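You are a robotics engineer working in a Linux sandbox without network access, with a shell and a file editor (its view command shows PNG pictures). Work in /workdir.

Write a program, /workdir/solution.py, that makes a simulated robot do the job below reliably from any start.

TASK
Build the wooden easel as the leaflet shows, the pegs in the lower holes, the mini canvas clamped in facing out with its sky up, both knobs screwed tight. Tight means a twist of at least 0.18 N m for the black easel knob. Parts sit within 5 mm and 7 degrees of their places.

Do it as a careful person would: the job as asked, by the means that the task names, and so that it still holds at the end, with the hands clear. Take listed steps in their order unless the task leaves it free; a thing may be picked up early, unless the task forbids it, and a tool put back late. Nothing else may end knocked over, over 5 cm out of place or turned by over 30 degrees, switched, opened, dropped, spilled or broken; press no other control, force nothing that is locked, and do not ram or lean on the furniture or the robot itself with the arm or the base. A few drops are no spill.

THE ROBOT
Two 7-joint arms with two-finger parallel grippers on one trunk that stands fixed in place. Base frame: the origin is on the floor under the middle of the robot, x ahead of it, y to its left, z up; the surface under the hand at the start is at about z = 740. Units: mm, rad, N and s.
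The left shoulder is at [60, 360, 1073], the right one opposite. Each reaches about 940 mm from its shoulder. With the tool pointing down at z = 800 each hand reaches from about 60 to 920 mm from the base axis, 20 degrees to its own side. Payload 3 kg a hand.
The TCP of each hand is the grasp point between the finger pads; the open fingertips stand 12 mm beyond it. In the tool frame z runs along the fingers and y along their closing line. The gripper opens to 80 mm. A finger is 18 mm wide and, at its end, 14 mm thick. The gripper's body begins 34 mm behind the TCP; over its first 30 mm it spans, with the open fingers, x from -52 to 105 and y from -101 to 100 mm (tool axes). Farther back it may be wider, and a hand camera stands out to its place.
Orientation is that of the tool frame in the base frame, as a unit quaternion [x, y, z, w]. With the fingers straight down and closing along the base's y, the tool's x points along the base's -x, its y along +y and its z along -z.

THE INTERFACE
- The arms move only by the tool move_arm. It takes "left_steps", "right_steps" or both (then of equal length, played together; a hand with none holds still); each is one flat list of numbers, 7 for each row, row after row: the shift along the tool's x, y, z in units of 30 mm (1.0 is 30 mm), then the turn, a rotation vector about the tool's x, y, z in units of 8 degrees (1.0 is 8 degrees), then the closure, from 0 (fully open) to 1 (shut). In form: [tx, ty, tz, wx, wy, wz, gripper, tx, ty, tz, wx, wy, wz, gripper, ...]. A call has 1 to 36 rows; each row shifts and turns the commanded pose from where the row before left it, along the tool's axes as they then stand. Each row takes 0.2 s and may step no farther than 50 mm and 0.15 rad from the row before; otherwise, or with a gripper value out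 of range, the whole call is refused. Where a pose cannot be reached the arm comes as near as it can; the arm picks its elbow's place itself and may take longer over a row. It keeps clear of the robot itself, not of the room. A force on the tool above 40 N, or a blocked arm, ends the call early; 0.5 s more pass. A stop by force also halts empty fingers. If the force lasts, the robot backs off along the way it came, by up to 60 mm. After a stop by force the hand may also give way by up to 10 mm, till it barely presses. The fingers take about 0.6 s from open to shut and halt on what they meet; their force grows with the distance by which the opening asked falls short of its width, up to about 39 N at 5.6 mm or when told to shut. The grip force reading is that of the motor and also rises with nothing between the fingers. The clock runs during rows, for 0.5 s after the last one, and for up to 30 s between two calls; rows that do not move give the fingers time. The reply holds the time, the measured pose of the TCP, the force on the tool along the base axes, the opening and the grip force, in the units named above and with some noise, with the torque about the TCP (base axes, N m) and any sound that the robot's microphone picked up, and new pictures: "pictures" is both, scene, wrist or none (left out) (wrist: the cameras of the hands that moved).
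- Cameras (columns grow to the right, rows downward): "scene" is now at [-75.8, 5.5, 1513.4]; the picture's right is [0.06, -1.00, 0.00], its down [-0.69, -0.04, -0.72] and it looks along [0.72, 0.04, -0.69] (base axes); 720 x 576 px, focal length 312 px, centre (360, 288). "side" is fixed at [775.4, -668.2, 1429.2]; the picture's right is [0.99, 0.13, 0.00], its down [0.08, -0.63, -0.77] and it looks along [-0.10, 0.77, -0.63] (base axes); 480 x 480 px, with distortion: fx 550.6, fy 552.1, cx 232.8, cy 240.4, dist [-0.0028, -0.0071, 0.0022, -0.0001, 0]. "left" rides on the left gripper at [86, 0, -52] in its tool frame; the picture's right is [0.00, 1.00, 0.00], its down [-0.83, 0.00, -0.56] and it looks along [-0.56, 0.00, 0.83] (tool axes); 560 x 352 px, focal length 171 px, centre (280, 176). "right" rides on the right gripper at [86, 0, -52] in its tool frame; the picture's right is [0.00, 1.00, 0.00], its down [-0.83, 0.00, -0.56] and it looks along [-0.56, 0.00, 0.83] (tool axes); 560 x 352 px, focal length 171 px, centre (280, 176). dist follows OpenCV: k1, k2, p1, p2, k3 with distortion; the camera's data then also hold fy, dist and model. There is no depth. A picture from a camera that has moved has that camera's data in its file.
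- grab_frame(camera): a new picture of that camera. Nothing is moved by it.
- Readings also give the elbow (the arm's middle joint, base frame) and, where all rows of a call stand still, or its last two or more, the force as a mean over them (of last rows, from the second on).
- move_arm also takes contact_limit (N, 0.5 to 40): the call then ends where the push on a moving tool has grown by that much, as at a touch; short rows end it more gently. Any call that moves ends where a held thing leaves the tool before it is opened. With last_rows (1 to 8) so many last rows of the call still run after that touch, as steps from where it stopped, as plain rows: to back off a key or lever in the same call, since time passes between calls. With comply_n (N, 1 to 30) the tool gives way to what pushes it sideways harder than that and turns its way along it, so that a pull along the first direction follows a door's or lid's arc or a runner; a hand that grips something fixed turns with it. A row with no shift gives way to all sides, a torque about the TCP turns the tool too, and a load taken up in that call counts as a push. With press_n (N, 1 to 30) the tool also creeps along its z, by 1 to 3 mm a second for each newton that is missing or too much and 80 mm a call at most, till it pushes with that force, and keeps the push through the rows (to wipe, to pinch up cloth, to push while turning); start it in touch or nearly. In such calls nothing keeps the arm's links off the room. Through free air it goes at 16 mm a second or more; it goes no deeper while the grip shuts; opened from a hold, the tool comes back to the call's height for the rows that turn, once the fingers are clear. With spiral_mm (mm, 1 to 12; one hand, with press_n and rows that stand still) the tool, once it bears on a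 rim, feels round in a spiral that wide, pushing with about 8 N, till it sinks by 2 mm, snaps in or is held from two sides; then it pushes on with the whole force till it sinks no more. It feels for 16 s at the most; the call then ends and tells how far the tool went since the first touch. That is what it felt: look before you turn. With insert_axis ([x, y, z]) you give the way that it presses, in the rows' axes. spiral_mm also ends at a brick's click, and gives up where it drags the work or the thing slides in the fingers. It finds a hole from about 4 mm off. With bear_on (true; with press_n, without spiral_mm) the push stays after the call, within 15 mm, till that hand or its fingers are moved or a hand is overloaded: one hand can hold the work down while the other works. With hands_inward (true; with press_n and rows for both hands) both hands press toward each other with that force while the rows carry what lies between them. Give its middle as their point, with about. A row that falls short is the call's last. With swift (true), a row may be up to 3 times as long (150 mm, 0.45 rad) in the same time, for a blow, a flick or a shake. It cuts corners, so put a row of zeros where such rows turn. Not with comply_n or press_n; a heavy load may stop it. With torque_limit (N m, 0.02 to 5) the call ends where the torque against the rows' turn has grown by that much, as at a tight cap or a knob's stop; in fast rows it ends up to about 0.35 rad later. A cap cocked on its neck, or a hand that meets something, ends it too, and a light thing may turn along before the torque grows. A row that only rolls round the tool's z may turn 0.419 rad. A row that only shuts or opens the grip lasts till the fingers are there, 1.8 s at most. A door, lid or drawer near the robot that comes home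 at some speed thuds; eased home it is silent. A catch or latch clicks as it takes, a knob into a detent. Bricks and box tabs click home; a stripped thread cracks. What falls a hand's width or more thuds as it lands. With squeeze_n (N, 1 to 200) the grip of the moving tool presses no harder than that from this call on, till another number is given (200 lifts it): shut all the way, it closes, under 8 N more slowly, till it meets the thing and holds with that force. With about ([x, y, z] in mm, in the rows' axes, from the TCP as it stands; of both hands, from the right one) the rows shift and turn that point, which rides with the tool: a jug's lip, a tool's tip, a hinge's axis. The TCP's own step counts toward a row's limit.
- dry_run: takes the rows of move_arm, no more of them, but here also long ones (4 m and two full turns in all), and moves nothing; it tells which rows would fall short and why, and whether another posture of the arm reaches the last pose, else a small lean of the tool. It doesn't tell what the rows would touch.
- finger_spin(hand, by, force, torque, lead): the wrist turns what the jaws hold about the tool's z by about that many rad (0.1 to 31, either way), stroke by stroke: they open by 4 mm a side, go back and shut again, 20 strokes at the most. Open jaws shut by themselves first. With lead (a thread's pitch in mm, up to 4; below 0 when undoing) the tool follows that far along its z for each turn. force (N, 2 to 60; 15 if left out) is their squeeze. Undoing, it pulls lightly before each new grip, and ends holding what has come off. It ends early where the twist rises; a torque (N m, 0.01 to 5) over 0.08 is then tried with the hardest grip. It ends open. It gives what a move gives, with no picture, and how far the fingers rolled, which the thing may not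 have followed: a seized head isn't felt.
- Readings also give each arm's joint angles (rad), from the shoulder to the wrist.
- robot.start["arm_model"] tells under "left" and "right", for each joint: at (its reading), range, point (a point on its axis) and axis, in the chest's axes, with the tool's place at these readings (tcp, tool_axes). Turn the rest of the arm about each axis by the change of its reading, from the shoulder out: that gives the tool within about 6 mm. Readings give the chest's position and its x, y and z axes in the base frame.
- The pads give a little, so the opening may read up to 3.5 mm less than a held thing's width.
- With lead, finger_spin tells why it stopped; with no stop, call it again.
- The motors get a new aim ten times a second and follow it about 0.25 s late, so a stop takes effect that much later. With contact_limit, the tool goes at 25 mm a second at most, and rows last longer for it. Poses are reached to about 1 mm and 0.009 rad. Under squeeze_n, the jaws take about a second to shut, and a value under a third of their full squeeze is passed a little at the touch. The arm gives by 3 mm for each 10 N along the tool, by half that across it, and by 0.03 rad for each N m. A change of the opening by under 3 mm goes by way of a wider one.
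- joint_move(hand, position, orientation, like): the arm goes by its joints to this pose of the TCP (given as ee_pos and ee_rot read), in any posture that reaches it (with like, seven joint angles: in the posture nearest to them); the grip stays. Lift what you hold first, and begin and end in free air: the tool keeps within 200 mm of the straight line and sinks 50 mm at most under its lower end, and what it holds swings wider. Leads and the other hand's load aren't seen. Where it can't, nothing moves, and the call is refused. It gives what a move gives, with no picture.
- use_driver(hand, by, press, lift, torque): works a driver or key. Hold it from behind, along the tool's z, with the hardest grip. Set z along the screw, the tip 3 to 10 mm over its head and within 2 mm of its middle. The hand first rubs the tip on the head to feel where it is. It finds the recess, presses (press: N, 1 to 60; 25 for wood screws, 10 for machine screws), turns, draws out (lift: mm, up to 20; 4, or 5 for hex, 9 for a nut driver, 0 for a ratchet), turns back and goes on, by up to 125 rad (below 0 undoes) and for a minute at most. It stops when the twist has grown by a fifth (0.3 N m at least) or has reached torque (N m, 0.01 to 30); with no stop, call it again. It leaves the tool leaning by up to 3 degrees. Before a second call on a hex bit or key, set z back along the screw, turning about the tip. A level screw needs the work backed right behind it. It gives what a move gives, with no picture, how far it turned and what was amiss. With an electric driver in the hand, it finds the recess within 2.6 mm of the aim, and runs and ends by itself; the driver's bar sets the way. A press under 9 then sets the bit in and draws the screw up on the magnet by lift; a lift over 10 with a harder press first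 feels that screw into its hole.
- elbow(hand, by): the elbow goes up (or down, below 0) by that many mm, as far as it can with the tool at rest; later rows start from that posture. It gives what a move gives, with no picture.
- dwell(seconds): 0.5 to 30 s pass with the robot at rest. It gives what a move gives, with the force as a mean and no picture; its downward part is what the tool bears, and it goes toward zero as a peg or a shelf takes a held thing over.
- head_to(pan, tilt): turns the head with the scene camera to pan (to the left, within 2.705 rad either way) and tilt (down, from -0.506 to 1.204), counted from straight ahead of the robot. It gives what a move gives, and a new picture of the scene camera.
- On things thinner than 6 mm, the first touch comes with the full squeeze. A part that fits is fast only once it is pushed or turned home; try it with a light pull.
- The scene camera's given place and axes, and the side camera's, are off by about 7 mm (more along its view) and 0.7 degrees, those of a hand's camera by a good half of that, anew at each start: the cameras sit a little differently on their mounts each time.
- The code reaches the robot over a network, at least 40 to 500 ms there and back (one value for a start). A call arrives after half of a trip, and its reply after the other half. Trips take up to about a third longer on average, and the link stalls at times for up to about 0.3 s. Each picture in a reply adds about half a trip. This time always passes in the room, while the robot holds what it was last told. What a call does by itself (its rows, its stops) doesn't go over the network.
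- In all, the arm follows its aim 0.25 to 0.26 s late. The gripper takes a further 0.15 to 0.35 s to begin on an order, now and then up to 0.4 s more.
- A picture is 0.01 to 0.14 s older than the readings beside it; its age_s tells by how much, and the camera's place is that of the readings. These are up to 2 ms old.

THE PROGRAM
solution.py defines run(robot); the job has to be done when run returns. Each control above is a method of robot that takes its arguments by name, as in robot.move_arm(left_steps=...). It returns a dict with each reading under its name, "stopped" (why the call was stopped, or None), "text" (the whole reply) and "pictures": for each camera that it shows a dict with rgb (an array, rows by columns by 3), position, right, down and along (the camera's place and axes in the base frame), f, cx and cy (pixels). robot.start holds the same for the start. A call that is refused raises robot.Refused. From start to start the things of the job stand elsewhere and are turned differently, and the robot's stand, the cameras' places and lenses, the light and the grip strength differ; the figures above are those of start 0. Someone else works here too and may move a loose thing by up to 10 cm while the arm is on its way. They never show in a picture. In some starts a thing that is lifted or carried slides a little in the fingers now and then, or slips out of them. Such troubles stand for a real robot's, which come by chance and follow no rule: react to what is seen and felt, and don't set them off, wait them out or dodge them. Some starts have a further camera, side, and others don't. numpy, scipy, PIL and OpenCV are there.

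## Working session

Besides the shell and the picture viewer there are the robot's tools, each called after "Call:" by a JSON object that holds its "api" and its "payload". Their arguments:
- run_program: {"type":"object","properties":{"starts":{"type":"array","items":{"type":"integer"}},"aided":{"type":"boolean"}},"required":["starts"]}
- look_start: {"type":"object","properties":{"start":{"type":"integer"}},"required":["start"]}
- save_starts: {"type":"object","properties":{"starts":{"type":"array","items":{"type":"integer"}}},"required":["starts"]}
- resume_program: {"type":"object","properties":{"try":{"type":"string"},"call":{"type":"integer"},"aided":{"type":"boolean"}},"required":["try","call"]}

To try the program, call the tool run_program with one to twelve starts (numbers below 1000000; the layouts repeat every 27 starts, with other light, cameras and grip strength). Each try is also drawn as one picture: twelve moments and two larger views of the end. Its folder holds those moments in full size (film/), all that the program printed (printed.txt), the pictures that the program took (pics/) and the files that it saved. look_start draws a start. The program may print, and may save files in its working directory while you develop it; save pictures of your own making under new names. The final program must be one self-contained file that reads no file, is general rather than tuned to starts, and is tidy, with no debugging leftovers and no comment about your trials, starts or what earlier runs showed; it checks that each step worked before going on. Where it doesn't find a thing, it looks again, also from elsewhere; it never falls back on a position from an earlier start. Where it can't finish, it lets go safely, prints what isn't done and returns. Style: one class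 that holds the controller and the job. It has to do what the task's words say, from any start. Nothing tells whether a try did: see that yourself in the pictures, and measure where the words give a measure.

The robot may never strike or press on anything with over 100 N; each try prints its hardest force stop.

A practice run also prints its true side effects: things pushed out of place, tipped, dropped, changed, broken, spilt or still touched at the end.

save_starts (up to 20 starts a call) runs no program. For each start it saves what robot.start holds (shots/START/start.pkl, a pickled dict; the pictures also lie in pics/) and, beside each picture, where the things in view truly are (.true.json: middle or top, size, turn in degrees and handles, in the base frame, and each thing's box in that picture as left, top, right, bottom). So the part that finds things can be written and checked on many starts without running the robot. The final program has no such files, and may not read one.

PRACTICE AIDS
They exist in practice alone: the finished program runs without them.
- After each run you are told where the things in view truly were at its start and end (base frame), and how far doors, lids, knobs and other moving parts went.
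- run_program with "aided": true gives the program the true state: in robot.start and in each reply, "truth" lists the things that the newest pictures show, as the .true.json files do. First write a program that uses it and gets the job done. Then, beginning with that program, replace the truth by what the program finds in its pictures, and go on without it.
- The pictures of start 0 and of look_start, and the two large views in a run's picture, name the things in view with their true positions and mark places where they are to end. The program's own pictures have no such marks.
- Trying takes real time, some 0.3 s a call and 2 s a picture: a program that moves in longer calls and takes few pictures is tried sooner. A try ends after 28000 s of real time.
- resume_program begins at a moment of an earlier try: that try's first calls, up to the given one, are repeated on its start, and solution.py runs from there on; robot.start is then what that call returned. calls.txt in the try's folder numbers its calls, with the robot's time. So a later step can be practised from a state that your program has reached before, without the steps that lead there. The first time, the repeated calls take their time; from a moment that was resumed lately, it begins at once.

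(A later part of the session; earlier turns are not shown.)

```bash
cd /workdir; cat src/c_looks.py src/m_motion.py
```

```text
# ---------------------------------------------------------------- how the parts look

COLOUR = {'base': 'wood', 'upright': 'wood', 'ledge': 'wood', 'crown': 'wood', 'block': 'thing',
          'stand': 'thing', 'trough': 'teal', 'clamp': 'dark', 'peg': 'dark', 'knob': 'black',
          'canvas': 'thing'}
PAINTING = [(lattice([box((-70, 8 * side, low), (70, 8 * side, high))], (9, 1, 3)), colour, side * Y)
            for low, high, paint in ((88, 112, 'dark'), (35, 43, 'teal'))       # the sky and the sea
            for side, colour in ((-1, paint), (1, 'plain'))]
HALOS = {kind: np.array([edge[0] for edge in circle(radius, shift(z=z))])       # free space round small parts
         for kind, radius, z in (('knob', 26, 18), ('peg', 20, 40))}


def resting(frame, length, width, height, turns=(0, 180), colour=None):
    """A way to lie on the table: the part's frame, and a level section to look for."""
    return SimpleNamespace(frames=[turn(Z, angle) @ frame for angle in turns],
                           length=length, width=width, height=height, colour=colour)


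RESTS = {
    'base': [resting(shift(), 240, 160, 14)],
    'upright': [resting(shift(118, 0, 8) @ turn(Y, -90) @ turn(Z, roll), 236, 16, 12) for roll in (0, 90)],
    'trough': [resting(shift(), 200, 68, 10)],
    'ledge': [resting(shift(), 220, 53, 14)],
    'clamp': [resting(shift(), 164, 53, 20)],
    'crown': [resting(shift(), 170, 24, 10, [0])],
    'block': [resting(shift(), 180, 40, 28, [0])],
    'stand': [resting(shift(), 120, 80, 10, [0])],
    'canvas': [resting(shift(z=z), 178, 16, z + 126, colour='white') for z in (12, 0)],
    'peg': [resting(shift(), 14, 14, 40, [0])],
    'knob': [resting(shift(z=z), 26, 26, z + 17, [0]) for z in (32, 0)],
}


def ramp(values, start, end):
    return np.clip((values - start) / (end - start), 0, 1)


def tones(image):
    """Red and blue against green, and the brightness, all as logarithms."""
    red, green, blue = np.log(cv2.GaussianBlur(image, (0, 0), 0.7) + 10).transpose(2, 0, 1)
    return np.dstack([red - green, blue - green, green])


def colour_maps(tone):
    """How well each pixel fits each kind of surface, from its tones relative to the table's."""
    a, b, light = tone.transpose(2, 0, 1)
    warm, red = a - b, a + 0.72 * b
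    thing = ramp(np.hypot(a, b), 0.08, 0.15)
    grey = thing * ramp(warm, 0.7, 0.5) * ramp(np.abs(red), 0.14, 0.08)
    teal, dark = ramp(a, -0.15, -0.3), ramp(warm, 0.25, 0.45) * ramp(red, 0.05, 0.11)
    return {'thing': thing, 'teal': teal, 'dark': dark, 'plain': (1 - teal) * (1 - dark),
            'wood': ramp(warm, 0.35, 0.5) * ramp(red, 0.11, 0.05) * ramp(red, -0.25, -0.18),
            'black': grey * ramp(light, 0.2, -0.1), 'white': grey * ramp(light, -0.1, 0.2)}


def read(image, pixels, how=cv2.INTER_LINEAR):
    pixels = np.atleast_2d(pixels).astype(np.float32)
    shape = pixels.shape[:-1]
    if pixels.size == 0:
        return np.zeros(shape + image.shape[2:], np.float32)
    values = cv2.remap(image, pixels.reshape(len(pixels), -1, 2), None, how, borderMode=cv2.BORDER_REPLICATE)
    return values.reshape(shape + image.shape[2:])


def contrast(image, pixels, normals, reach):
    """Offsets along the normals, in half pixels, and the strength of an edge at each."""
    offsets = np.arange(-reach - 0.5, reach + 0.75, 0.5)
    line = pixels[:, None] + offsets[:, None] * normals[:, None]
    aside = normals[:, None, ::-1] * (0.8, -0.8)
    colours = sum(read(image, line + k * aside, cv2.INTER_CUBIC) for k in (-1, 0, 1)) / 3
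    change = np.linalg.norm(colours[:, 2:] - colours[:, :-2], axis=2)
    return offsets[1:-1], change / (colours.mean((1, 2))[:, None] + 40)


def nearest_edge(offsets, strength):
    """For each line of strengths, the place of its likeliest peak and the peak's height."""
    before, at, after = strength[:, :-2], strength[:, 1:-1], strength[:, 2:]
    merit = (at >= before) * (at > after) * np.sqrt(at) * np.exp(-(offsets[1:-1] / offsets[-1]) ** 2)
    best = np.arange(len(at)), merit.argmax(1)
    before, at, after = before[best], at[best], after[best]
    place = offsets[1:-1][best[1]] + 0.25 * (before - after) / np.minimum(before - 2 * at + after, -1e-6)
    return np.where(merit[best] > 0, place, 0), np.where(merit[best] > 0, at, 0)


def rectangles(evidence, length, width, count):
    """Column, row and angle of the rectangles that are most filled and least surrounded."""
    rows, columns = evidence.shape
    size = int(np.hypot(rows, columns))
    inner = np.round([length, width]).astype(int) | 1
    outer = inner + 8
    found = []
    for angle in range(0, 180, 3 if length > 1.2 * width else 180):
        M = cv2.getRotationMatrix2D((columns / 2, rows / 2), angle, 1)
        M[:, 2] += (size - columns) / 2, (size - rows) / 2
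        turned = cv2.warpAffine(evidence, M, (size, size))
        inside, around = (cv2.boxFilter(turned, -1, tuple(map(int, k)), normalize=False) for k in (inner, outer))
        score = inside / inner.prod() - (around - inside) / (outer.prod() - inner.prod())
        for _ in range(count):
            _, best, _, at = cv2.minMaxLoc(score)
            found.append((best, *cv2.invertAffineTransform(M) @ (*at, 1), angle))
            cv2.rectangle(score, np.subtract(at, outer // 2), np.add(at, outer // 2), -1, -1)
    kept = []
    for score, column, row, angle in sorted(found, reverse=True):
        if score > 0.12 and all(np.hypot(column - c, row - r) > 0.25 * length + 4 for c, r, _ in kept):
            kept.append((column, row, angle))
    return kept[:count]


def tiles(mask, left=0, top=0):
    """Rectangles (left, top, right, bottom) that cover a mask closely."""
    if not mask.any():
        return []
    x, y, width, height = cv2.boundingRect(mask)
    mask, left, top = mask[y:y + height, x:x + width].copy(), left + x, top + y
    if (mask == 0).sum() < max(120, 0.15 * mask.size):
        return [(left, top, left + width, top + height)]
    if width > height:
        return tiles(mask[:, :width // 2], left, top) + tiles(mask[:, width // 2:], left + width // 2, top)
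    return tiles(mask[:height // 2], left, top) + tiles(mask[height // 2:], left, top + height // 2)


# ---------------------------------------------------------------- the controller

HANDS = ('left', 'right')
OTHER = {'left': 'right', 'right': 'left'}
OUTWARD = {'left': 1, 'right': -1}
CELL, GRID_CORNER, GRID_SIZE = 2.0, np.array([440.0, -700.0]), (330, 800)    # the map of the table
TABLE = 740.0
TABLETOP = [box((480, -1500, TABLE - 200), (1400, 900, TABLE))]
HOVER = shift(0, 0, -45)    # where the hand waits before a grip
STATIONS = {    # places of a hand's camera for a survey: x, y, height, bearing, tilt
    'left': [(520, 380, 320, 0, 0), (520, 80, 320, 0, 10), (680, 130, 290, -90, 34),
             (850, 130, 300, 180, 30), (860, 400, 300, 180, 30), (660, 540, 300, -90, 20)],
    'right': [(520, -330, 320, 0, 0), (520, -60, 320, 0, 10), (680, -120, 290, 90, 34),
              (850, -130, 300, 180, 30), (870, -380, 300, 180, 30), (640, -400, 300, 90, 25)]}
FIXTURES = ('stand', 'block')
FOUND, SURE = 0.25, 0.42    # how well the pictures must bear out a part: from afar and from near by


class Easel:
    """Finds the parts with the hands' cameras and builds the easel. A step that does not work
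    raises RuntimeError; the robot then clears its hands, looks again and repeats the step."""

    def __init__(self, robot):
        self.robot = robot
        start = robot.start
        chest = pose(start['chest position'], np.array(start['chest axes']).T)
        self.arm = {hand: arm_from_model(start['arm_model'][hand], chest) for hand in HANDS}
        self.held, self.in_tool, self.grip, self.at_work = (dict.fromkeys(HANDS) for _ in range(4))
        self.note(start)
        self.aim = dict(self.tool)
        self.opening = dict.fromkeys(HANDS, 80.0)
        self.parts = [SimpleNamespace(kind=kind, pose=None, seat=None) for kind in (
            'base trough ledge clamp canvas stand knob knob block upright upright crown peg peg').split()]
        self.base = self.parts[0]
        self.room = [box((500, -900, TABLE), (1100, 900, TABLE + 160)),     # until the table is mapped
                     box((1000, -900, TABLE), (1200, 900, TABLE + 310))]
        self.outline = None
        self.mounting = dict.fromkeys(HANDS, shift())
        self.table_tone = {}
        self.surveys = 0
        self.reserve = 0.01     # how near a joint may come to its limit

    # ------------------------------------------------------------ readings and rows

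    def note(self, reply):
        self.reply = reply
        self.tool = {hand: pose(reply[hand + '_ee_pos'],
                                Rotation.from_quat(reply[hand + '_ee_rot']).as_matrix())
                     for hand in HANDS}
        self.joints = {hand: np.array(reply[hand + '_joint angles']) for hand in HANDS}
        self.width = {hand: reply[hand + '_grip_width'] for hand in HANDS}
        for hand, part in self.held.items():
            if part:
                self.place(part, self.tool[hand] @ self.in_tool[hand])
        return reply

    def drive(self, hand, poses, **options):
        """Runs the tool through the poses, one row each. Tells whether it got to the end."""
        for first in range(0, len(poses), 36):
            rows, at = [], self.aim[hand]
            for T in poses[first:first + 36]:
                step, at = inverse(at) @ T, T
                rows += [*step[:3, 3] / 30, *np.degrees(rotvec(step[:3, :3])) / 8,
                         1 - self.opening[hand] / 80]
            steps = {hand + '_steps': [float(value) for value in rows]}
            reply = self.note(self.robot.move_arm(pictures='none', **steps, **options))
            distance, angle = apart(self.tool[hand], at)
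            arrived = not reply['stopped'] and distance < 9 and angle < 4
            self.aim[hand] = at if arrived else self.tool[hand]
            if self.held[hand] and self.width[hand] < self.grip[hand].width / 2:
                part, self.held[hand] = self.held[hand], None
                self.place(part, None)
                raise RuntimeError('the %s slipped out of the fingers' % part.kind)
            if not arrived:
                return False
        return True

    def line(self, hand, goal, step=20, degrees=5, **options):
        return self.drive(hand, between(self.aim[hand], goal, step, degrees), **options)

    def settle(self, hand, goal, tolerance=0.5):
        """Steps on till the measured pose, not just the commanded one, is at the goal."""
        for _ in range(3):
            distance, angle = apart(self.tool[hand], goal)
            if distance < tolerance and angle < 0.3:
                break
            self.aim[hand] = self.tool[hand]
            if not self.line(hand, goal, contact_limit=4):
                break

    def fingers(self, hand, opening, **options):
        self.opening[hand] = float(np.clip(opening, 0, 80))
        self.drive(hand, [self.aim[hand]], **options)

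    # ------------------------------------------------------------ where things are

    def known(self, but=()):
        return [part for part in self.parts
                if part.pose is not None and not any(part is other for other in but)]

    def loose(self, kind):
        return [part for part in self.known() if part.kind == kind and part.seat is None]

    def group(self, part):
        """The part and, if it is the base, all that has been fitted to it."""
        return [part] + [other for other in self.parts if part is self.base and other.seat is not None]

    def place(self, part, T):
        part.pose = T
        for other in self.group(part)[1:]:
            other.pose = None if T is None else T @ RAIL @ other.seat

    def shape(self, part):
        return SOLIDS[part.kind] + [solid for other in self.group(part)[1:]
                                    for solid in placed(RAIL @ other.seat, SOLIDS[other.kind])]

    def solids(self, parts):
        return [solid for part in parts for solid in placed(part.pose, SOLIDS[part.kind])]

    def surroundings(self, part):
        return self.room + self.solids(self.known(self.group(part)))

    def obstacles(self, hand, but=()):
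        """Everything on the table that the hand does not hold, and the other arm."""
        held = self.group(self.held[hand]) if self.held[hand] else []
        return self.room + self.solids(self.known([*but, *held])) + self.arm_boxes(OTHER[hand])

    def arm_boxes(self, hand):
        middles, radii = link_spheres(self.arm[hand], self.joints[hand])
        boxes = [(pose(middle), np.full(3, 0.85 * r)) for middle, r in zip(middles[0], radii)]
        return boxes + placed(self.tool[hand], PALM + finger_boxes(self.width[hand]))

    def body(self, hand):
        part = self.held[hand]
        if part is None:
            return PALM + finger_boxes(self.opening[hand])
        return PALM + finger_boxes(self.width[hand]) + placed(self.in_tool[hand], self.shape(part))

    def inside_table(self, points):
        """How far each point lies within the table's outline."""
        edges = unit(np.roll(self.outline, -1, 0) - self.outline)
        return ((points[..., None, :2] - self.outline) * edges[:, ::-1] * (-1, 1)).sum(-1).min(-1)

    # ------------------------------------------------------------ planning the arms' ways

    def link_gaps(self, hand, Q, obstacles):
        middles, radii = link_spheres(self.arm[hand], Q)
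        return (point_gaps(middles, within(obstacles, middles, 140) + TABLETOP).min(-1) - radii).min(-1)

    def postures(self, hand, targets):
        """For each target, postures that reach it, and how much joint room each has."""
        arm, targets = self.arm[hand], np.asarray(targets).reshape(-1, 4, 4)
        seeds = np.array([[0, 0.4, 0, 1.8, wrist, 1.0, roll]
                          for wrist in (-1.8, 0, 1.8) for roll in (-2.6, -0.8, 1.0)])
        Q = np.tile(seeds, (len(targets), 1, 1))
        way = targets[:, :3, 3] - 200 * targets[:, :3, 2] - arm.points[1]
        Q[..., 0] = (np.arctan2(way[:, 1], way[:, 0]) * arm.axes[0, 2])[:, None]
        Q, reached = solve(arm, np.repeat(targets, len(seeds), 0), Q.reshape(-1, 7), 45, 0.12)
        room = np.where(reached, joint_room(arm, Q), -1)
        if reached.any():
            room[reached] = np.minimum(room[reached], self.link_gaps(hand, Q[reached], self.obstacles(hand)) / 25)
        return Q.reshape(len(targets), -1, 7), room.reshape(len(targets), -1)

    def follow(self, hand, paths, start):
        """The postures that the arm goes through along each path, and whether it can."""
        arm, length = self.arm[hand], max(map(len, paths))
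        poses = np.array([path + path[-1:] * (length - len(path)) for path in paths])
        Q, track = np.broadcast_to(start, (len(paths), 7)), []
        possible, least = np.ones(len(paths), bool), np.minimum(self.reserve, joint_room(arm, Q) - 0.01)
        for i in range(length):
            after, reached = solve(arm, poses[:, i], Q, 8)
            possible &= reached & (np.abs(after - Q).max(1) < 0.7) & (joint_room(arm, after) > least)
            Q = after
            track.append(Q)
        return poses, np.stack(track, 1), possible

    def candidates(self, hand, goal):
        """Paths to the goal: over arches of several heights, with the turns that suit the joints."""
        arm, start, now = self.arm[hand], self.aim[hand], self.joints[hand]
        Q, room = self.postures(hand, [goal])
        ends = []
        for i in np.argsort(np.abs(Q[0] - now).sum(1)):
            if room[0, i] > 0 and all(np.abs(Q[0, i] - q).max() > 0.8 for q in ends):
                ends.append(Q[0, i])
        swings = [[start, goal]] + [
            [start, *forward(arm, now + np.linspace(0, 1, 5)[1:-1, None] * (q - now))[0], goal] for q in ends[:3]]
        top = max(start[2, 3], goal[2, 3])
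        for swing, lift, pull in itertools.product(swings, (0, 40, 100, 170, 260), (0, 0.6)):
            corners = [T[:3, 3] + (top + lift - T[2, 3]) * (Z + pull * unit((arm.points[1] - T[:3, 3]) * (1, 1, 0)))
                       for T in (start, goal)]
            stations = [pose(at, T[:3, :3]) for at, T in zip(np.linspace(*corners, len(swing)), swing)]
            yield through([start, *stations, goal], 28 if self.held[hand] else 35, 7)

    def route(self, hand, goal, then=()):
        """Rows through free air to the goal, from which the arm can go on through `then`."""
        paths = list(self.candidates(hand, goal))
        poses, track, possible = self.follow(hand, paths, self.joints[hand])
        _, onward, goes_on = self.follow(hand, [through([goal, *then], 30, 7)] * len(paths), track[:, -1])
        obstacles, body = self.obstacles(hand), self.body(hand)
        needed = [min(12, clearance([self.aim[hand], goal], body, boxes).min() - 1.5)
                  for boxes in (obstacles, TABLETOP)]
        best = np.inf, None
        for k in sorted(np.nonzero(possible & goes_on)[0], key=lambda k: len(paths[k])):
            n = len(paths[k])
            if n > best[0]:
                break
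            gaps = [clearance(poses[k, :n], body, boxes) for boxes in (obstacles, TABLETOP)]
            links = self.link_gaps(hand, np.r_[track[k, :n], onward[k]], obstacles)
            if (np.min(gaps, 1) < needed).any() or links.min() < min(0, links[0] - 1):
                continue
            room = joint_room(self.arm[hand], np.r_[track[k, n // 4:], onward[k]]).min()
            cost = (n + 0.5 * np.maximum(30 - np.min([*gaps, links[:n] + 15], 0), 0).sum()
                    + 150 * max(0.3 - room, 0))
            if self.held[hand]:
                middles = (poses[k, :n] @ self.in_tool[hand] @ bulk(self.held[hand].kind)[0])[:, :3, 3]
                cost += 0.1 * np.maximum(30 - self.inside_table(middles), 0).sum()
            if cost < best[0]:
                best = cost, paths[k]
        return best[1]

    def travel(self, hand, goal, then=()):
        path = self.route(hand, goal, then)
        if path is None:
            raise RuntimeError('the %s hand finds no way' % hand)
        if not self.drive(hand, path):
            raise RuntimeError('the %s hand was stopped on its way' % hand)

    def way_out(self, hand):
        """Rows that take the hand up and back to the robot, if need be first backing off."""
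        for back in (0, 70, 140, 210):
            start = self.aim[hand] @ shift(z=-back)
            trial, out = self.imagine(), through([self.aim[hand], start], 25, 5) * bool(back)
            trial.reserve = self.reserve
            if out and not trial.slide(hand, out):
                break
            for y in (430, 250, 100):
                goal = shift(430, y * OUTWARD[hand], TABLE + 330) @ DOWN
                for T in (goal, pose(goal[:3, 3], start[:3, :3]), goal @ turn(Z, 150), goal @ turn(Z, -150)):
                    path = trial.route(hand, T)
                    if path:
                        return out + path
        raise RuntimeError('the %s hand cannot get clear' % hand)

    def rest(self, hand):
        """Puts the arm out of the way, in its plain posture."""
        goal = shift(430, 430 * OUTWARD[hand], TABLE + 330) @ DOWN
        if max(apart(self.aim[hand], goal)) > 5 and not self.drive(hand, self.way_out(hand)):
            raise RuntimeError('the %s hand was stopped on its way' % hand)
        posture = solve(self.arm[hand], goal, [0, 0, 0, 2.2, 0, 1.0, 0])[0][0]
        if np.abs(posture - self.joints[hand]).max() > 0.3:
            self.note(self.robot.joint_move(
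                hand=hand, position=goal[:3, 3].tolist(), like=posture.tolist(),
                orientation=Rotation.from_matrix(goal[:3, :3]).as_quat().tolist()))
            self.aim[hand] = self.tool[hand]

    # ------------------------------------------------------------ choosing hand, grip and way

    def imagine(self, more_room=()):
        """A copy of the controller to plan with."""
        trial = copy.copy(self)
        for name in ('aim', 'joints', 'opening', 'width', 'held', 'in_tool'):
            setattr(trial, name, dict(getattr(self, name)))
        trial.room, trial.reserve = self.room + list(more_room), 0.06
        return trial

    def ease(self, hand, part, poses, grips):
        """The cost of holding the part at each pose with each grip; infinite where the hand cannot."""
        tools = np.array(poses)[:, None] @ np.array([grip.pose for grip in grips])
        openings = np.array([grip.opening for grip in grips])
        obstacles, gaps = self.obstacles(hand, [part]), np.zeros(tools.shape[:2])
        for opening in set(openings):
            body, alike = PALM + finger_boxes(opening), tools[:, openings == opening]
            gaps[:, openings == opening] = np.min(
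                [clearance(alike, body, obstacles, 10), clearance(alike @ HOVER, body, obstacles, 10),
                 8 * clearance(alike, body, TABLETOP, 2)], 0).reshape(len(poses), -1)
        costs = np.where(gaps > 1, 4 * np.maximum(10 - gaps, 0), np.inf)
        free = np.isfinite(costs)
        if free.any():
            Q, room = self.postures(hand, tools[free])
            hovers = np.repeat(tools[free] @ HOVER, Q.shape[1], 0)
            Q, reached = solve(self.arm[hand], hovers, Q.reshape(-1, 7), 6)
            room = np.minimum(room, np.where(reached, joint_room(self.arm[hand], Q), -1).reshape(room.shape)).max(1)
            costs[free] += np.where(room > 0.05, 150 * np.maximum(0.35 - room, 0), np.inf)
        return costs

    def slide(self, hand, path, but=()):
        """In imagination: runs the hand through the poses. Tells whether it can, without touching."""
        track, possible = self.follow(hand, [path], self.joints[hand])[1:]
        body, obstacles = PALM + finger_boxes(self.width[hand]), self.obstacles(hand, but)
        gaps = clearance([self.aim[hand], *path], body, obstacles, 3)
        self.aim[hand], self.joints[hand] = path[-1], track[0, -1]
        return possible[0] and gaps.min() > min(1, gaps[0] - 0.5)

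    def glide(self, hand, tools, part):
        """In imagination: goes through free air to the first pose and straight on through the others."""
        path = self.route(hand, tools[0], tools[1:])
        return path and self.slide(hand, path + through(tools, 15, 5), [part])

    def rehearse(self, plan):
        trial, hand, grip = self.imagine(), plan.hand, plan.grip
        at = plan.part.pose @ plan.spin @ grip.pose
        trial.opening[hand] = trial.width[hand] = grip.opening
        if not trial.glide(hand, [at @ HOVER, at, moved(at, grip.lift * Z)], plan.part):
            return False
        trial.held[hand], trial.in_tool[hand], trial.width[hand] = plan.part, inverse(grip.pose), grip.width
        return trial.glide(hand, [T @ grip.pose for T in plan.way.poses], plan.part)

    def choose(self, part, grips, ways):
        """The best hand, grip and way; a way lists the part's poses from free air to its place."""
        spins = [turn(Z, angle) for angle in SPINS.get(part.kind, [0])]
        plans = []
        for hand in HANDS if grips and ways else ():
            taking = self.ease(hand, part, part.pose @ spins, grips) + [grip.cost for grip in grips]
            best = [i for i in np.argsort(taking.min(0))[:10] if taking[:, i].min() < np.inf]
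            if best:
                placing = self.ease(hand, part, [way.poses[-1] for way in ways], [grips[i] for i in best])
                plans += [SimpleNamespace(part=part, hand=hand, grip=grips[i], way=way, spin=spins[k],
                                          cost=taking[k, i] + cost + way.cost)
                          for way, costs in zip(ways, placing) for i, cost in zip(best, costs)
                          for k in np.nonzero(taking[:, i] + cost < np.inf)[0]]
        plans.sort(key=lambda plan: plan.cost)
        return next(filter(self.rehearse, plans[:8] + plans[8::len(plans) // 20 + 1]), None)
```

```bash
cd /workdir; cat src/n_vision.py
```

```text
    # ------------------------------------------------------------ pictures

    def look(self, hand):
        return self.view_of(hand, self.robot.grab_frame(camera=hand)['pictures'][hand])

    def view_of(self, hand, picture):
        axes = Rotation.from_matrix(np.c_[picture['right'], picture['down'], picture['along']])
        view = SimpleNamespace(
            hand=hand, given=pose(picture['position'], axes.as_matrix()), f=picture['f'],
            centre=np.array([picture['cx'], picture['cy']]) - 0.5, image=picture['rgb'].astype(np.float32),
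            arms=self.arm_boxes(OTHER[hand])
            + placed(self.tool[hand], grown(PALM[:1] + finger_boxes(self.width[hand]), 1.5)))
        tone = tones(view.image)
        if hand not in self.table_tone:
            spots = lattice([box((520, -600, TABLE), (950, 700, TABLE))], (25, 70, 1))
            found = read(tone, self.project(view, spots[self.in_sight(view, spots, view.arms)]))
            alike = np.linalg.norm(found[:, None, :2] - found[:, :2], axis=2) < 0.05
            self.table_tone[hand] = np.median(found[alike[alike.sum(1).argmax()]], 0)
        tone -= self.table_tone[hand]
        table = np.hypot(tone[..., 0], tone[..., 1]) < 0.06
        if table.mean() > 0.1:
            tone[..., 2] -= np.median(tone[table, 2])
        view.colours = colour_maps(tone)
        return view

    def camera(self, view):
        return view.given @ self.mounting[view.hand]

    def project(self, view, points):
        local = apply(inverse(self.camera(view)), points)
        return view.centre + view.f * local[:, :2] / np.maximum(local[:, 2:], 1e-3)

    def in_sight(self, view, points, blockers):
        pixels = self.project(view, points)
        seen = ((pixels > 2) & (pixels < np.array(view.image.shape[1::-1]) - 3)).all(1)
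        seen[seen] = ~hidden(self.camera(view)[:3, 3], points[seen], blockers)
        return seen

    def cover(self, view, boxes):
        """The pixels that the boxes fill."""
        mask, camera = np.zeros(view.image.shape[:2], np.uint8), self.camera(view)
        for solid in boxes:
            points = lattice([solid], np.maximum(4, solid[1] // 25).astype(int))
            points = points[(points - camera[:3, 3]) @ camera[:3, 2] > 5]
            if len(points):
                cv2.fillConvexPoly(mask, cv2.convexHull(self.project(view, points).round().astype(np.int32)), 1)
        return mask

    def blockers(self, view, part):
        """What may hide the part in this view."""
        eye = self.camera(view)[:3, 3]
        boxes = view.arms + [solid for other in self.known([part])
                             for solid in placed(other.pose, grown(CORES[other.kind], -0.4))]
        points = apply(part.pose, lattice(SOLIDS[part.kind]))
        rays = np.linspace(eye, points.mean(0), 12)
        spread = np.linalg.norm(points - points.mean(0), axis=1).max() * np.linspace(0, 1, 12)
        near = (point_gaps(rays, boxes).T < spread + np.linalg.norm(rays[1] - eye)).any(1)
        return list(itertools.compress(boxes, near))

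    # ------------------------------------------------------------ fitting the parts to the pictures

    def traces(self, views, parts):
        """The points on the parts' edges that each view should show."""
        traces = []
        for view, part in itertools.product(views, parts):
            eye = apply(inverse(part.pose), self.camera(view)[:3, 3])
            distance = point_gaps(eye, SOLIDS[part.kind]).min()
            points, directions = edge_points(part.kind, eye, max(1.2, 2.5 * distance / view.f))
            seen = ~hidden(eye, points, grown(CORES[part.kind], -0.4))
            seen[seen] = self.in_sight(view, apply(part.pose, points[seen]), self.blockers(view, part))
            if seen.sum() > 3:
                traces.append(SimpleNamespace(view=view, part=part, points=points[seen],
                                              directions=directions[seen]))
        return traces

    def measure(self, traces, freedoms, reach):
        """Edge strengths across the traces, and how far each freedom would move them (pixels)."""
        strengths, effects = [], []
        for trace in traces:
            view, camera = trace.view, self.camera(trace.view)
            points = apply(trace.part.pose, trace.points)
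            pixels = self.project(view, points)
            ahead = self.project(view, apply(trace.part.pose, trace.points + trace.directions))
            normals = unit((ahead - pixels + 1e-9)[:, ::-1] * (1, -1))
            depth = (points - camera[:3, 3]) @ camera[:3, 2:3]
            slope = np.c_[view.f * normals, -((pixels - view.centre) * normals).sum(1)] / depth
            stride = np.maximum(1, 0.65 * np.linalg.norm(slope, axis=1, keepdims=True))    # coarser near by
            offsets, strength = contrast(view.image, pixels, stride * normals, reach)
            slope = slope / stride @ camera[:3, :3].T
            columns = [np.zeros((len(points), 0))]
            for freedom in freedoms:
                if freedom.hand:
                    sign, frame = -(freedom.hand == view.hand), camera
                else:
                    sign, frame = any(trace.part is part for part in freedom.parts), freedom.frame
                lever = np.cross(points - frame[:3, 3], slope)
                columns.append(sign * np.c_[slope @ frame[:3, :3], lever @ frame[:3, :3]] * freedom.spread)
            strengths.append(strength)
            effects.append(np.hstack(columns))
        return offsets, np.concatenate(strengths), np.concatenate(effects)

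    def freedom(self, parts, frame, shifts, degrees, hand=None):
        """Lets the parts, or a hand's camera, move by about so much along and about frame's axes."""
        return SimpleNamespace(parts=parts, frame=frame, hand=hand, used=np.zeros(6),
                               spread=np.r_[shifts, np.radians(degrees)].astype(float))

    def sliding(self, parts, mm, degrees):
        """The freedom of things that stand on the table."""
        middle = (parts[0].pose @ bulk(parts[0].kind)[0])[:3, 3]
        return self.freedom(parts, pose(middle), (mm, mm, 0), (0, 0, degrees))

    def use(self, freedom, amounts):
        freedom.used += amounts
        step = twist(amounts * freedom.spread)
        if freedom.hand:
            self.mounting[freedom.hand] = self.mounting[freedom.hand] @ step
        for part in freedom.parts:
            part.pose = rigid(freedom.frame @ step @ inverse(freedom.frame) @ part.pose)

    def scan(self, traces, freedom):
        """Tries a grid over the three weightiest motions of a freedom, then each of them finely."""
        offsets, strength, effect = self.measure(traces, [freedom], 10)
        rows = np.nonzero(effect.any(1))[0]
        if not len(rows):
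            return
        strength, effect = np.sqrt(np.minimum(strength[rows], 0.5)), effect[rows]

        def best(trials, weights):
            rows = np.nonzero(weights > 0.2)[0]
            rows = rows[::len(rows) // 900 + 1]
            index = np.clip(np.round(2 * (trials @ effect[rows].T - offsets[0])), 0, len(offsets) - 1)
            merit = strength[rows, index.astype(int)] @ weights[rows] + 1
            return trials[np.argmax(merit * (1 - 0.006 * ((trials + freedom.used) ** 2).sum(1)))]

        sizes = np.sqrt((effect ** 2).mean(0))
        motions, axes = np.argsort(-sizes)[:3], [np.zeros(1)] * 6
        for i in motions:
            half = int(min(7, np.ceil(3 * sizes[i])))
            axes[i] = np.arange(-half, half + 1) * 2.5 / max(half, 1)
        amounts = best(np.array(list(itertools.product(*axes))), np.ones(len(rows)))
        for i in motions[sizes[motions] > 0]:
            trials = np.where(np.arange(6) == i, np.linspace(-2.5, 2.5, 41)[:, None], amounts)
            amounts = best(trials, np.abs(effect[:, i]) / np.abs(effect[:, i]).max())
        self.use(freedom, amounts)

    def fit(self, views, freedoms, parts=(), scan=()):
        """Moves the parts and cameras till their edges lie on those in the pictures.

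        Freedoms given under scan are first searched coarsely."""
        parts = {id(part): part for group in (parts, *(f.parts for f in freedoms)) for part in group}
        traces = self.traces(views, parts.values())
        if not traces:
            return
        for freedom in scan:
            self.scan(traces, freedom)
        for reach in (2.5, 2, 2, 1.5, 1.5):
            offsets, strength, effect = self.measure(traces, freedoms, reach)
            miss, height = nearest_edge(offsets, strength)
            weight = ramp(height, 0.02, 0.15) / (1 + (3 * miss / reach) ** 2)
            used = np.concatenate([freedom.used for freedom in freedoms])
            amounts = np.linalg.solve(effect.T @ (weight[:, None] * effect) + np.eye(len(used)),
                                      effect.T @ (weight * miss) - used)
            for freedom, amount in zip(freedoms, amounts.reshape(-1, 6)):
                self.use(freedom, amount)

    def share(self, views, part, points, colour, facing=None):
        """The share of these points of the part that show the colour; None if hardly any is seen."""
        values = []
        for view in views:
            eye = apply(inverse(part.pose), self.camera(view)[:3, 3])
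            if facing is None or unit(eye - points.mean(0)) @ facing > 0.2:
                seen = apply(part.pose, points)
                seen = seen[self.in_sight(view, seen, self.blockers(view, part))]
                values += list(read(view.colours[colour], self.project(view, seen)).ravel())
        return np.mean(values) if len(values) >= 8 else None

    def support(self, views, part):
        """How well the views bear out the part at its pose, from 0 to 1: by the share of it that
        shows in the right colour, and the share found of its edges and of those that fix it lengthwise."""
        colour = COLOUR[part.kind]
        patches = [(lattice([bulk(part.kind)], (7, 3, 7), 2.5), colour)] + PAINTING * (part.kind == 'canvas')
        shares = [share for patch in patches if (share := self.share(views, part, *patch)) is not None]
        traces = self.traces(views, [part])
        if not traces or not shares:
            return 0.0
        lengthwise = self.freedom([part], part.pose, np.eye(3)[bulk(part.kind)[1].argmax()], (0, 0, 0))
        offsets, strength, effect = self.measure(traces, [lengthwise], 2)
        miss, height = nearest_edge(offsets, strength)
        found = ramp(height, 0.02, 0.1) * ramp(np.abs(miss), 1.3, 0.6)
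        weights = ramp(np.abs(effect).sum(1), 0.05, 0.25)
        ends = (found @ weights + 3 * found.mean()) / (weights.sum() + 3)
        alone = 1.0
        if part.kind in HALOS and part.seat is None:
            alone = ramp(self.share(views, part, HALOS[part.kind], colour) or 0, 0.7, 0.3)
        DEBUG(part, shares + [alone, ends], found)
        return alone * ramp(np.mean(shares), 0.15, 0.85) * min(ends, found.mean()) * len(found) / (len(found) + 20)

    # ------------------------------------------------------------ finding the parts

    def overhead(self, view, image, height):
        """An image of the view laid on the grid of the table at a height; -1 where it shows nothing."""
        inward = inverse(self.camera(view))
        plane = np.c_[CELL * inward[:3, :2], apply(inward, (*GRID_CORNER, TABLE + height))]
        lens = np.array([[view.f, 0, view.centre[0]], [0, view.f, view.centre[1]], [0, 0, 1]])
        laid = cv2.warpPerspective(image, lens @ plane, GRID_SIZE, borderValue=-1,
                                   flags=cv2.INTER_NEAREST | cv2.WARP_INVERSE_MAP)
        columns, rows = np.meshgrid(*map(np.arange, GRID_SIZE), sparse=True)
        return np.where(plane[2, 0] * columns + plane[2, 1] * rows + plane[2, 2] > 10, laid, -1)

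    def layers(self, views, colour, height, boxes):
        """For each view, how well each cell of the grid fits the colour; -1 where it is hidden."""
        return np.array([self.overhead(view, np.where(
            self.cover(view, grown(view.arms, 2.5) + boxes), -1, view.colours[colour]), height)
            for view in views], np.float32)

    def map_table(self, views):
        """Finds the table's outline."""
        layers = self.layers(views, 'thing', 1, [])
        bare = ((layers >= 0) & (layers < 0.3)).any(0).astype(np.uint8)
        _, labels, sizes, _ = cv2.connectedComponentsWithStats(cv2.erode(bare, np.ones((5, 5))))
        largest = labels == 1 + np.argmax(sizes[1:, cv2.CC_STAT_AREA])
        outline = cv2.approxPolyDP(cv2.convexHull(cv2.findNonZero(largest.astype(np.uint8))), 2, True)
        self.on_table = cv2.dilate(cv2.fillConvexPoly(0 * bare, outline, 1), np.ones((5, 5)))
        self.outline = GRID_CORNER + CELL * outline[:, 0]

    def map_room(self, views):
        """Puts boxes round whatever else is on the table: where no view sees through to bare table."""
        known = grown(self.solids(self.known()), 5)
        left = self.outline[:, 1].max()
        self.room = [box((0, left, TABLE), (1400, left + 100, 1700))]     # a wall may stand at the table's end
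        allowed = cv2.erode(self.on_table, np.ones((11, 11)), borderValue=1)
        allowed[:, GRID_SIZE[0] // 2:] = 1
        for solid in grown(known, 8):
            cells = (lattice([solid])[:, :2] - GRID_CORNER) / CELL
            cv2.fillConvexPoly(allowed, cv2.convexHull(cells.round().astype(np.int32)), 0)
        for low, high in ((3, 25), (25, 55), (55, 95), (95, 160), (160, 230), (230, 300)):
            layers = self.layers(views, 'thing', low, known + grown(self.room[:1], 20))
            filled = (layers > 0.7).any(0) & ~((layers >= 0) & (layers < 0.3)).any(0) & (allowed > 0)
            filled = cv2.morphologyEx(filled.astype(np.uint8), cv2.MORPH_OPEN, np.ones((5, 5)))
            allowed &= cv2.erode(filled, np.ones((11, 11))) if low > 50 else cv2.dilate(filled, np.ones((31, 31)))
            for tile in tiles(filled):
                near, far = GRID_CORNER + CELL * (np.reshape(tile, (2, 2)) - 0.5)
                self.room.append(box((*near, TABLE), (*far, TABLE + high)))

    def guesses(self, views, part, rest):
        """Poses in which the part may be lying in this way."""
        boxes = [solid for solid in grown(self.solids(self.known([part])), 1.5)
                 if lattice([solid])[:, 2].max() > TABLE + rest.height - 6]
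        layers = self.layers(views, rest.colour or COLOUR[part.kind], rest.height, boxes)
        seen = layers >= 0
        evidence = ((layers * seen).sum(0) / (seen.sum(0) + 0.15 * len(views) ** 0.5)) ** 2 * self.on_table
        places = rectangles(evidence.astype(np.float32), rest.length / CELL, rest.width / CELL,
                            3 if rest.length > 60 else 7)
        return [shift(*(GRID_CORNER + CELL * np.array([column, row])), TABLE) @ turn(Z, angle) @ frame
                for column, row, angle in places for frame in rest.frames]

    def hints(self, part):
        """The stand is likely to be under the canvas, and the block under the knobs."""
        if part.kind == 'stand':
            return [canvas.pose @ shift(z=TABLE - canvas.pose[2, 3]) for canvas in self.loose('canvas')]
        knobs = [knob.pose[:2, 3] for knob in self.loose('knob')] * (part.kind == 'block')
        return [shift(*a, TABLE) @ turn(Z, np.degrees(np.arctan2(*(b - a)[::-1]))) @ shift(-20)
                for a, b in itertools.permutations(knobs, 2)]

    def best_of(self, views, part, poses, mm=2.5, degrees=1.5):
        """Fits the part from each of the poses and keeps the one that the views bear out best."""
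        others = self.solids(self.known(self.group(part)))
        best = FOUND, None
        for T in poses:
            if clearance(T, [bulk(part.kind)], others)[0] > -mm - 2:
                self.place(part, T)
                freedom = self.sliding(self.group(part), mm, degrees)
                self.fit(views, [freedom], scan=[freedom])
                merit = self.support(views, part)
                if merit > best[0]:
                    best = merit, part.pose
        self.place(part, best[1])
        return best[0] if part.pose is not None else 0

    def search(self, views, part):
        self.place(part, None)
        poses = [T for rest in RESTS[part.kind] for T in self.guesses(views, part, rest)]
        return self.best_of(views, part, self.hints(part) + poses)

    def calibrate(self, views, scan=0):
        """Finds how the cameras sit on the hands, together with the places of the known parts."""
        cameras = [self.freedom([], None, (4, 4, 6), (0.5, 0.5, 0.5), hand) for hand in HANDS]
        places = [self.sliding(self.group(part), 3, 2) for part in self.known() if part.seat is None]
        if places:
            self.fit(views, cameras + places, scan=(cameras + places) * scan)

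    def recognise(self, views):
        """Checks the parts that are known, and searches for the others."""
        first = not self.known()
        if self.outline is None:
            self.map_table(views)
        if first:
            self.search(views, self.base)
            self.calibrate(views, 2)
            self.search(views, self.base)
            self.calibrate(views)
        for part in self.known():
            if part.seat is None:
                self.best_of(views, part, [part.pose])
        for part in self.parts:
            if part.pose is None and part.seat is None:
                self.search(views, part)
        if first:
            self.calibrate(views)
            self.map_table(views)
        self.map_room(views)

    def survey(self):
        """Looks over the whole table with both hands, each time from somewhat different places."""
        views = []
        nudge = 25 * self.surveys ** 0.5 * apply(turn(Z, 137 * self.surveys), X)
        self.surveys += 1
        self.rest('right')
        for hand in HANDS:
            self.opening[hand] = 80.0
            for x, y, height, bearing, tilt in STATIONS[hand]:
                station = shift(x, y, TABLE + height) @ turn(Z, bearing) @ DOWN @ turn(Y, tilt) @ shift(-86, 0, 52)
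                for by in (nudge, nudge + 90 * OUTWARD[hand] * Y, (-40, 0, 100)):
                    goal = moved(station, by)
                    roomy = clearance(goal, self.body(hand), self.obstacles(hand))[0] > 20
                    path = roomy and self.route(hand, goal)
                    if path:
                        if not self.drive(hand, path):
                            raise RuntimeError('the %s hand was stopped while looking round' % hand)
                        views.append(self.look(hand))
                        break
            self.rest(hand)
        self.recognise(views)
```

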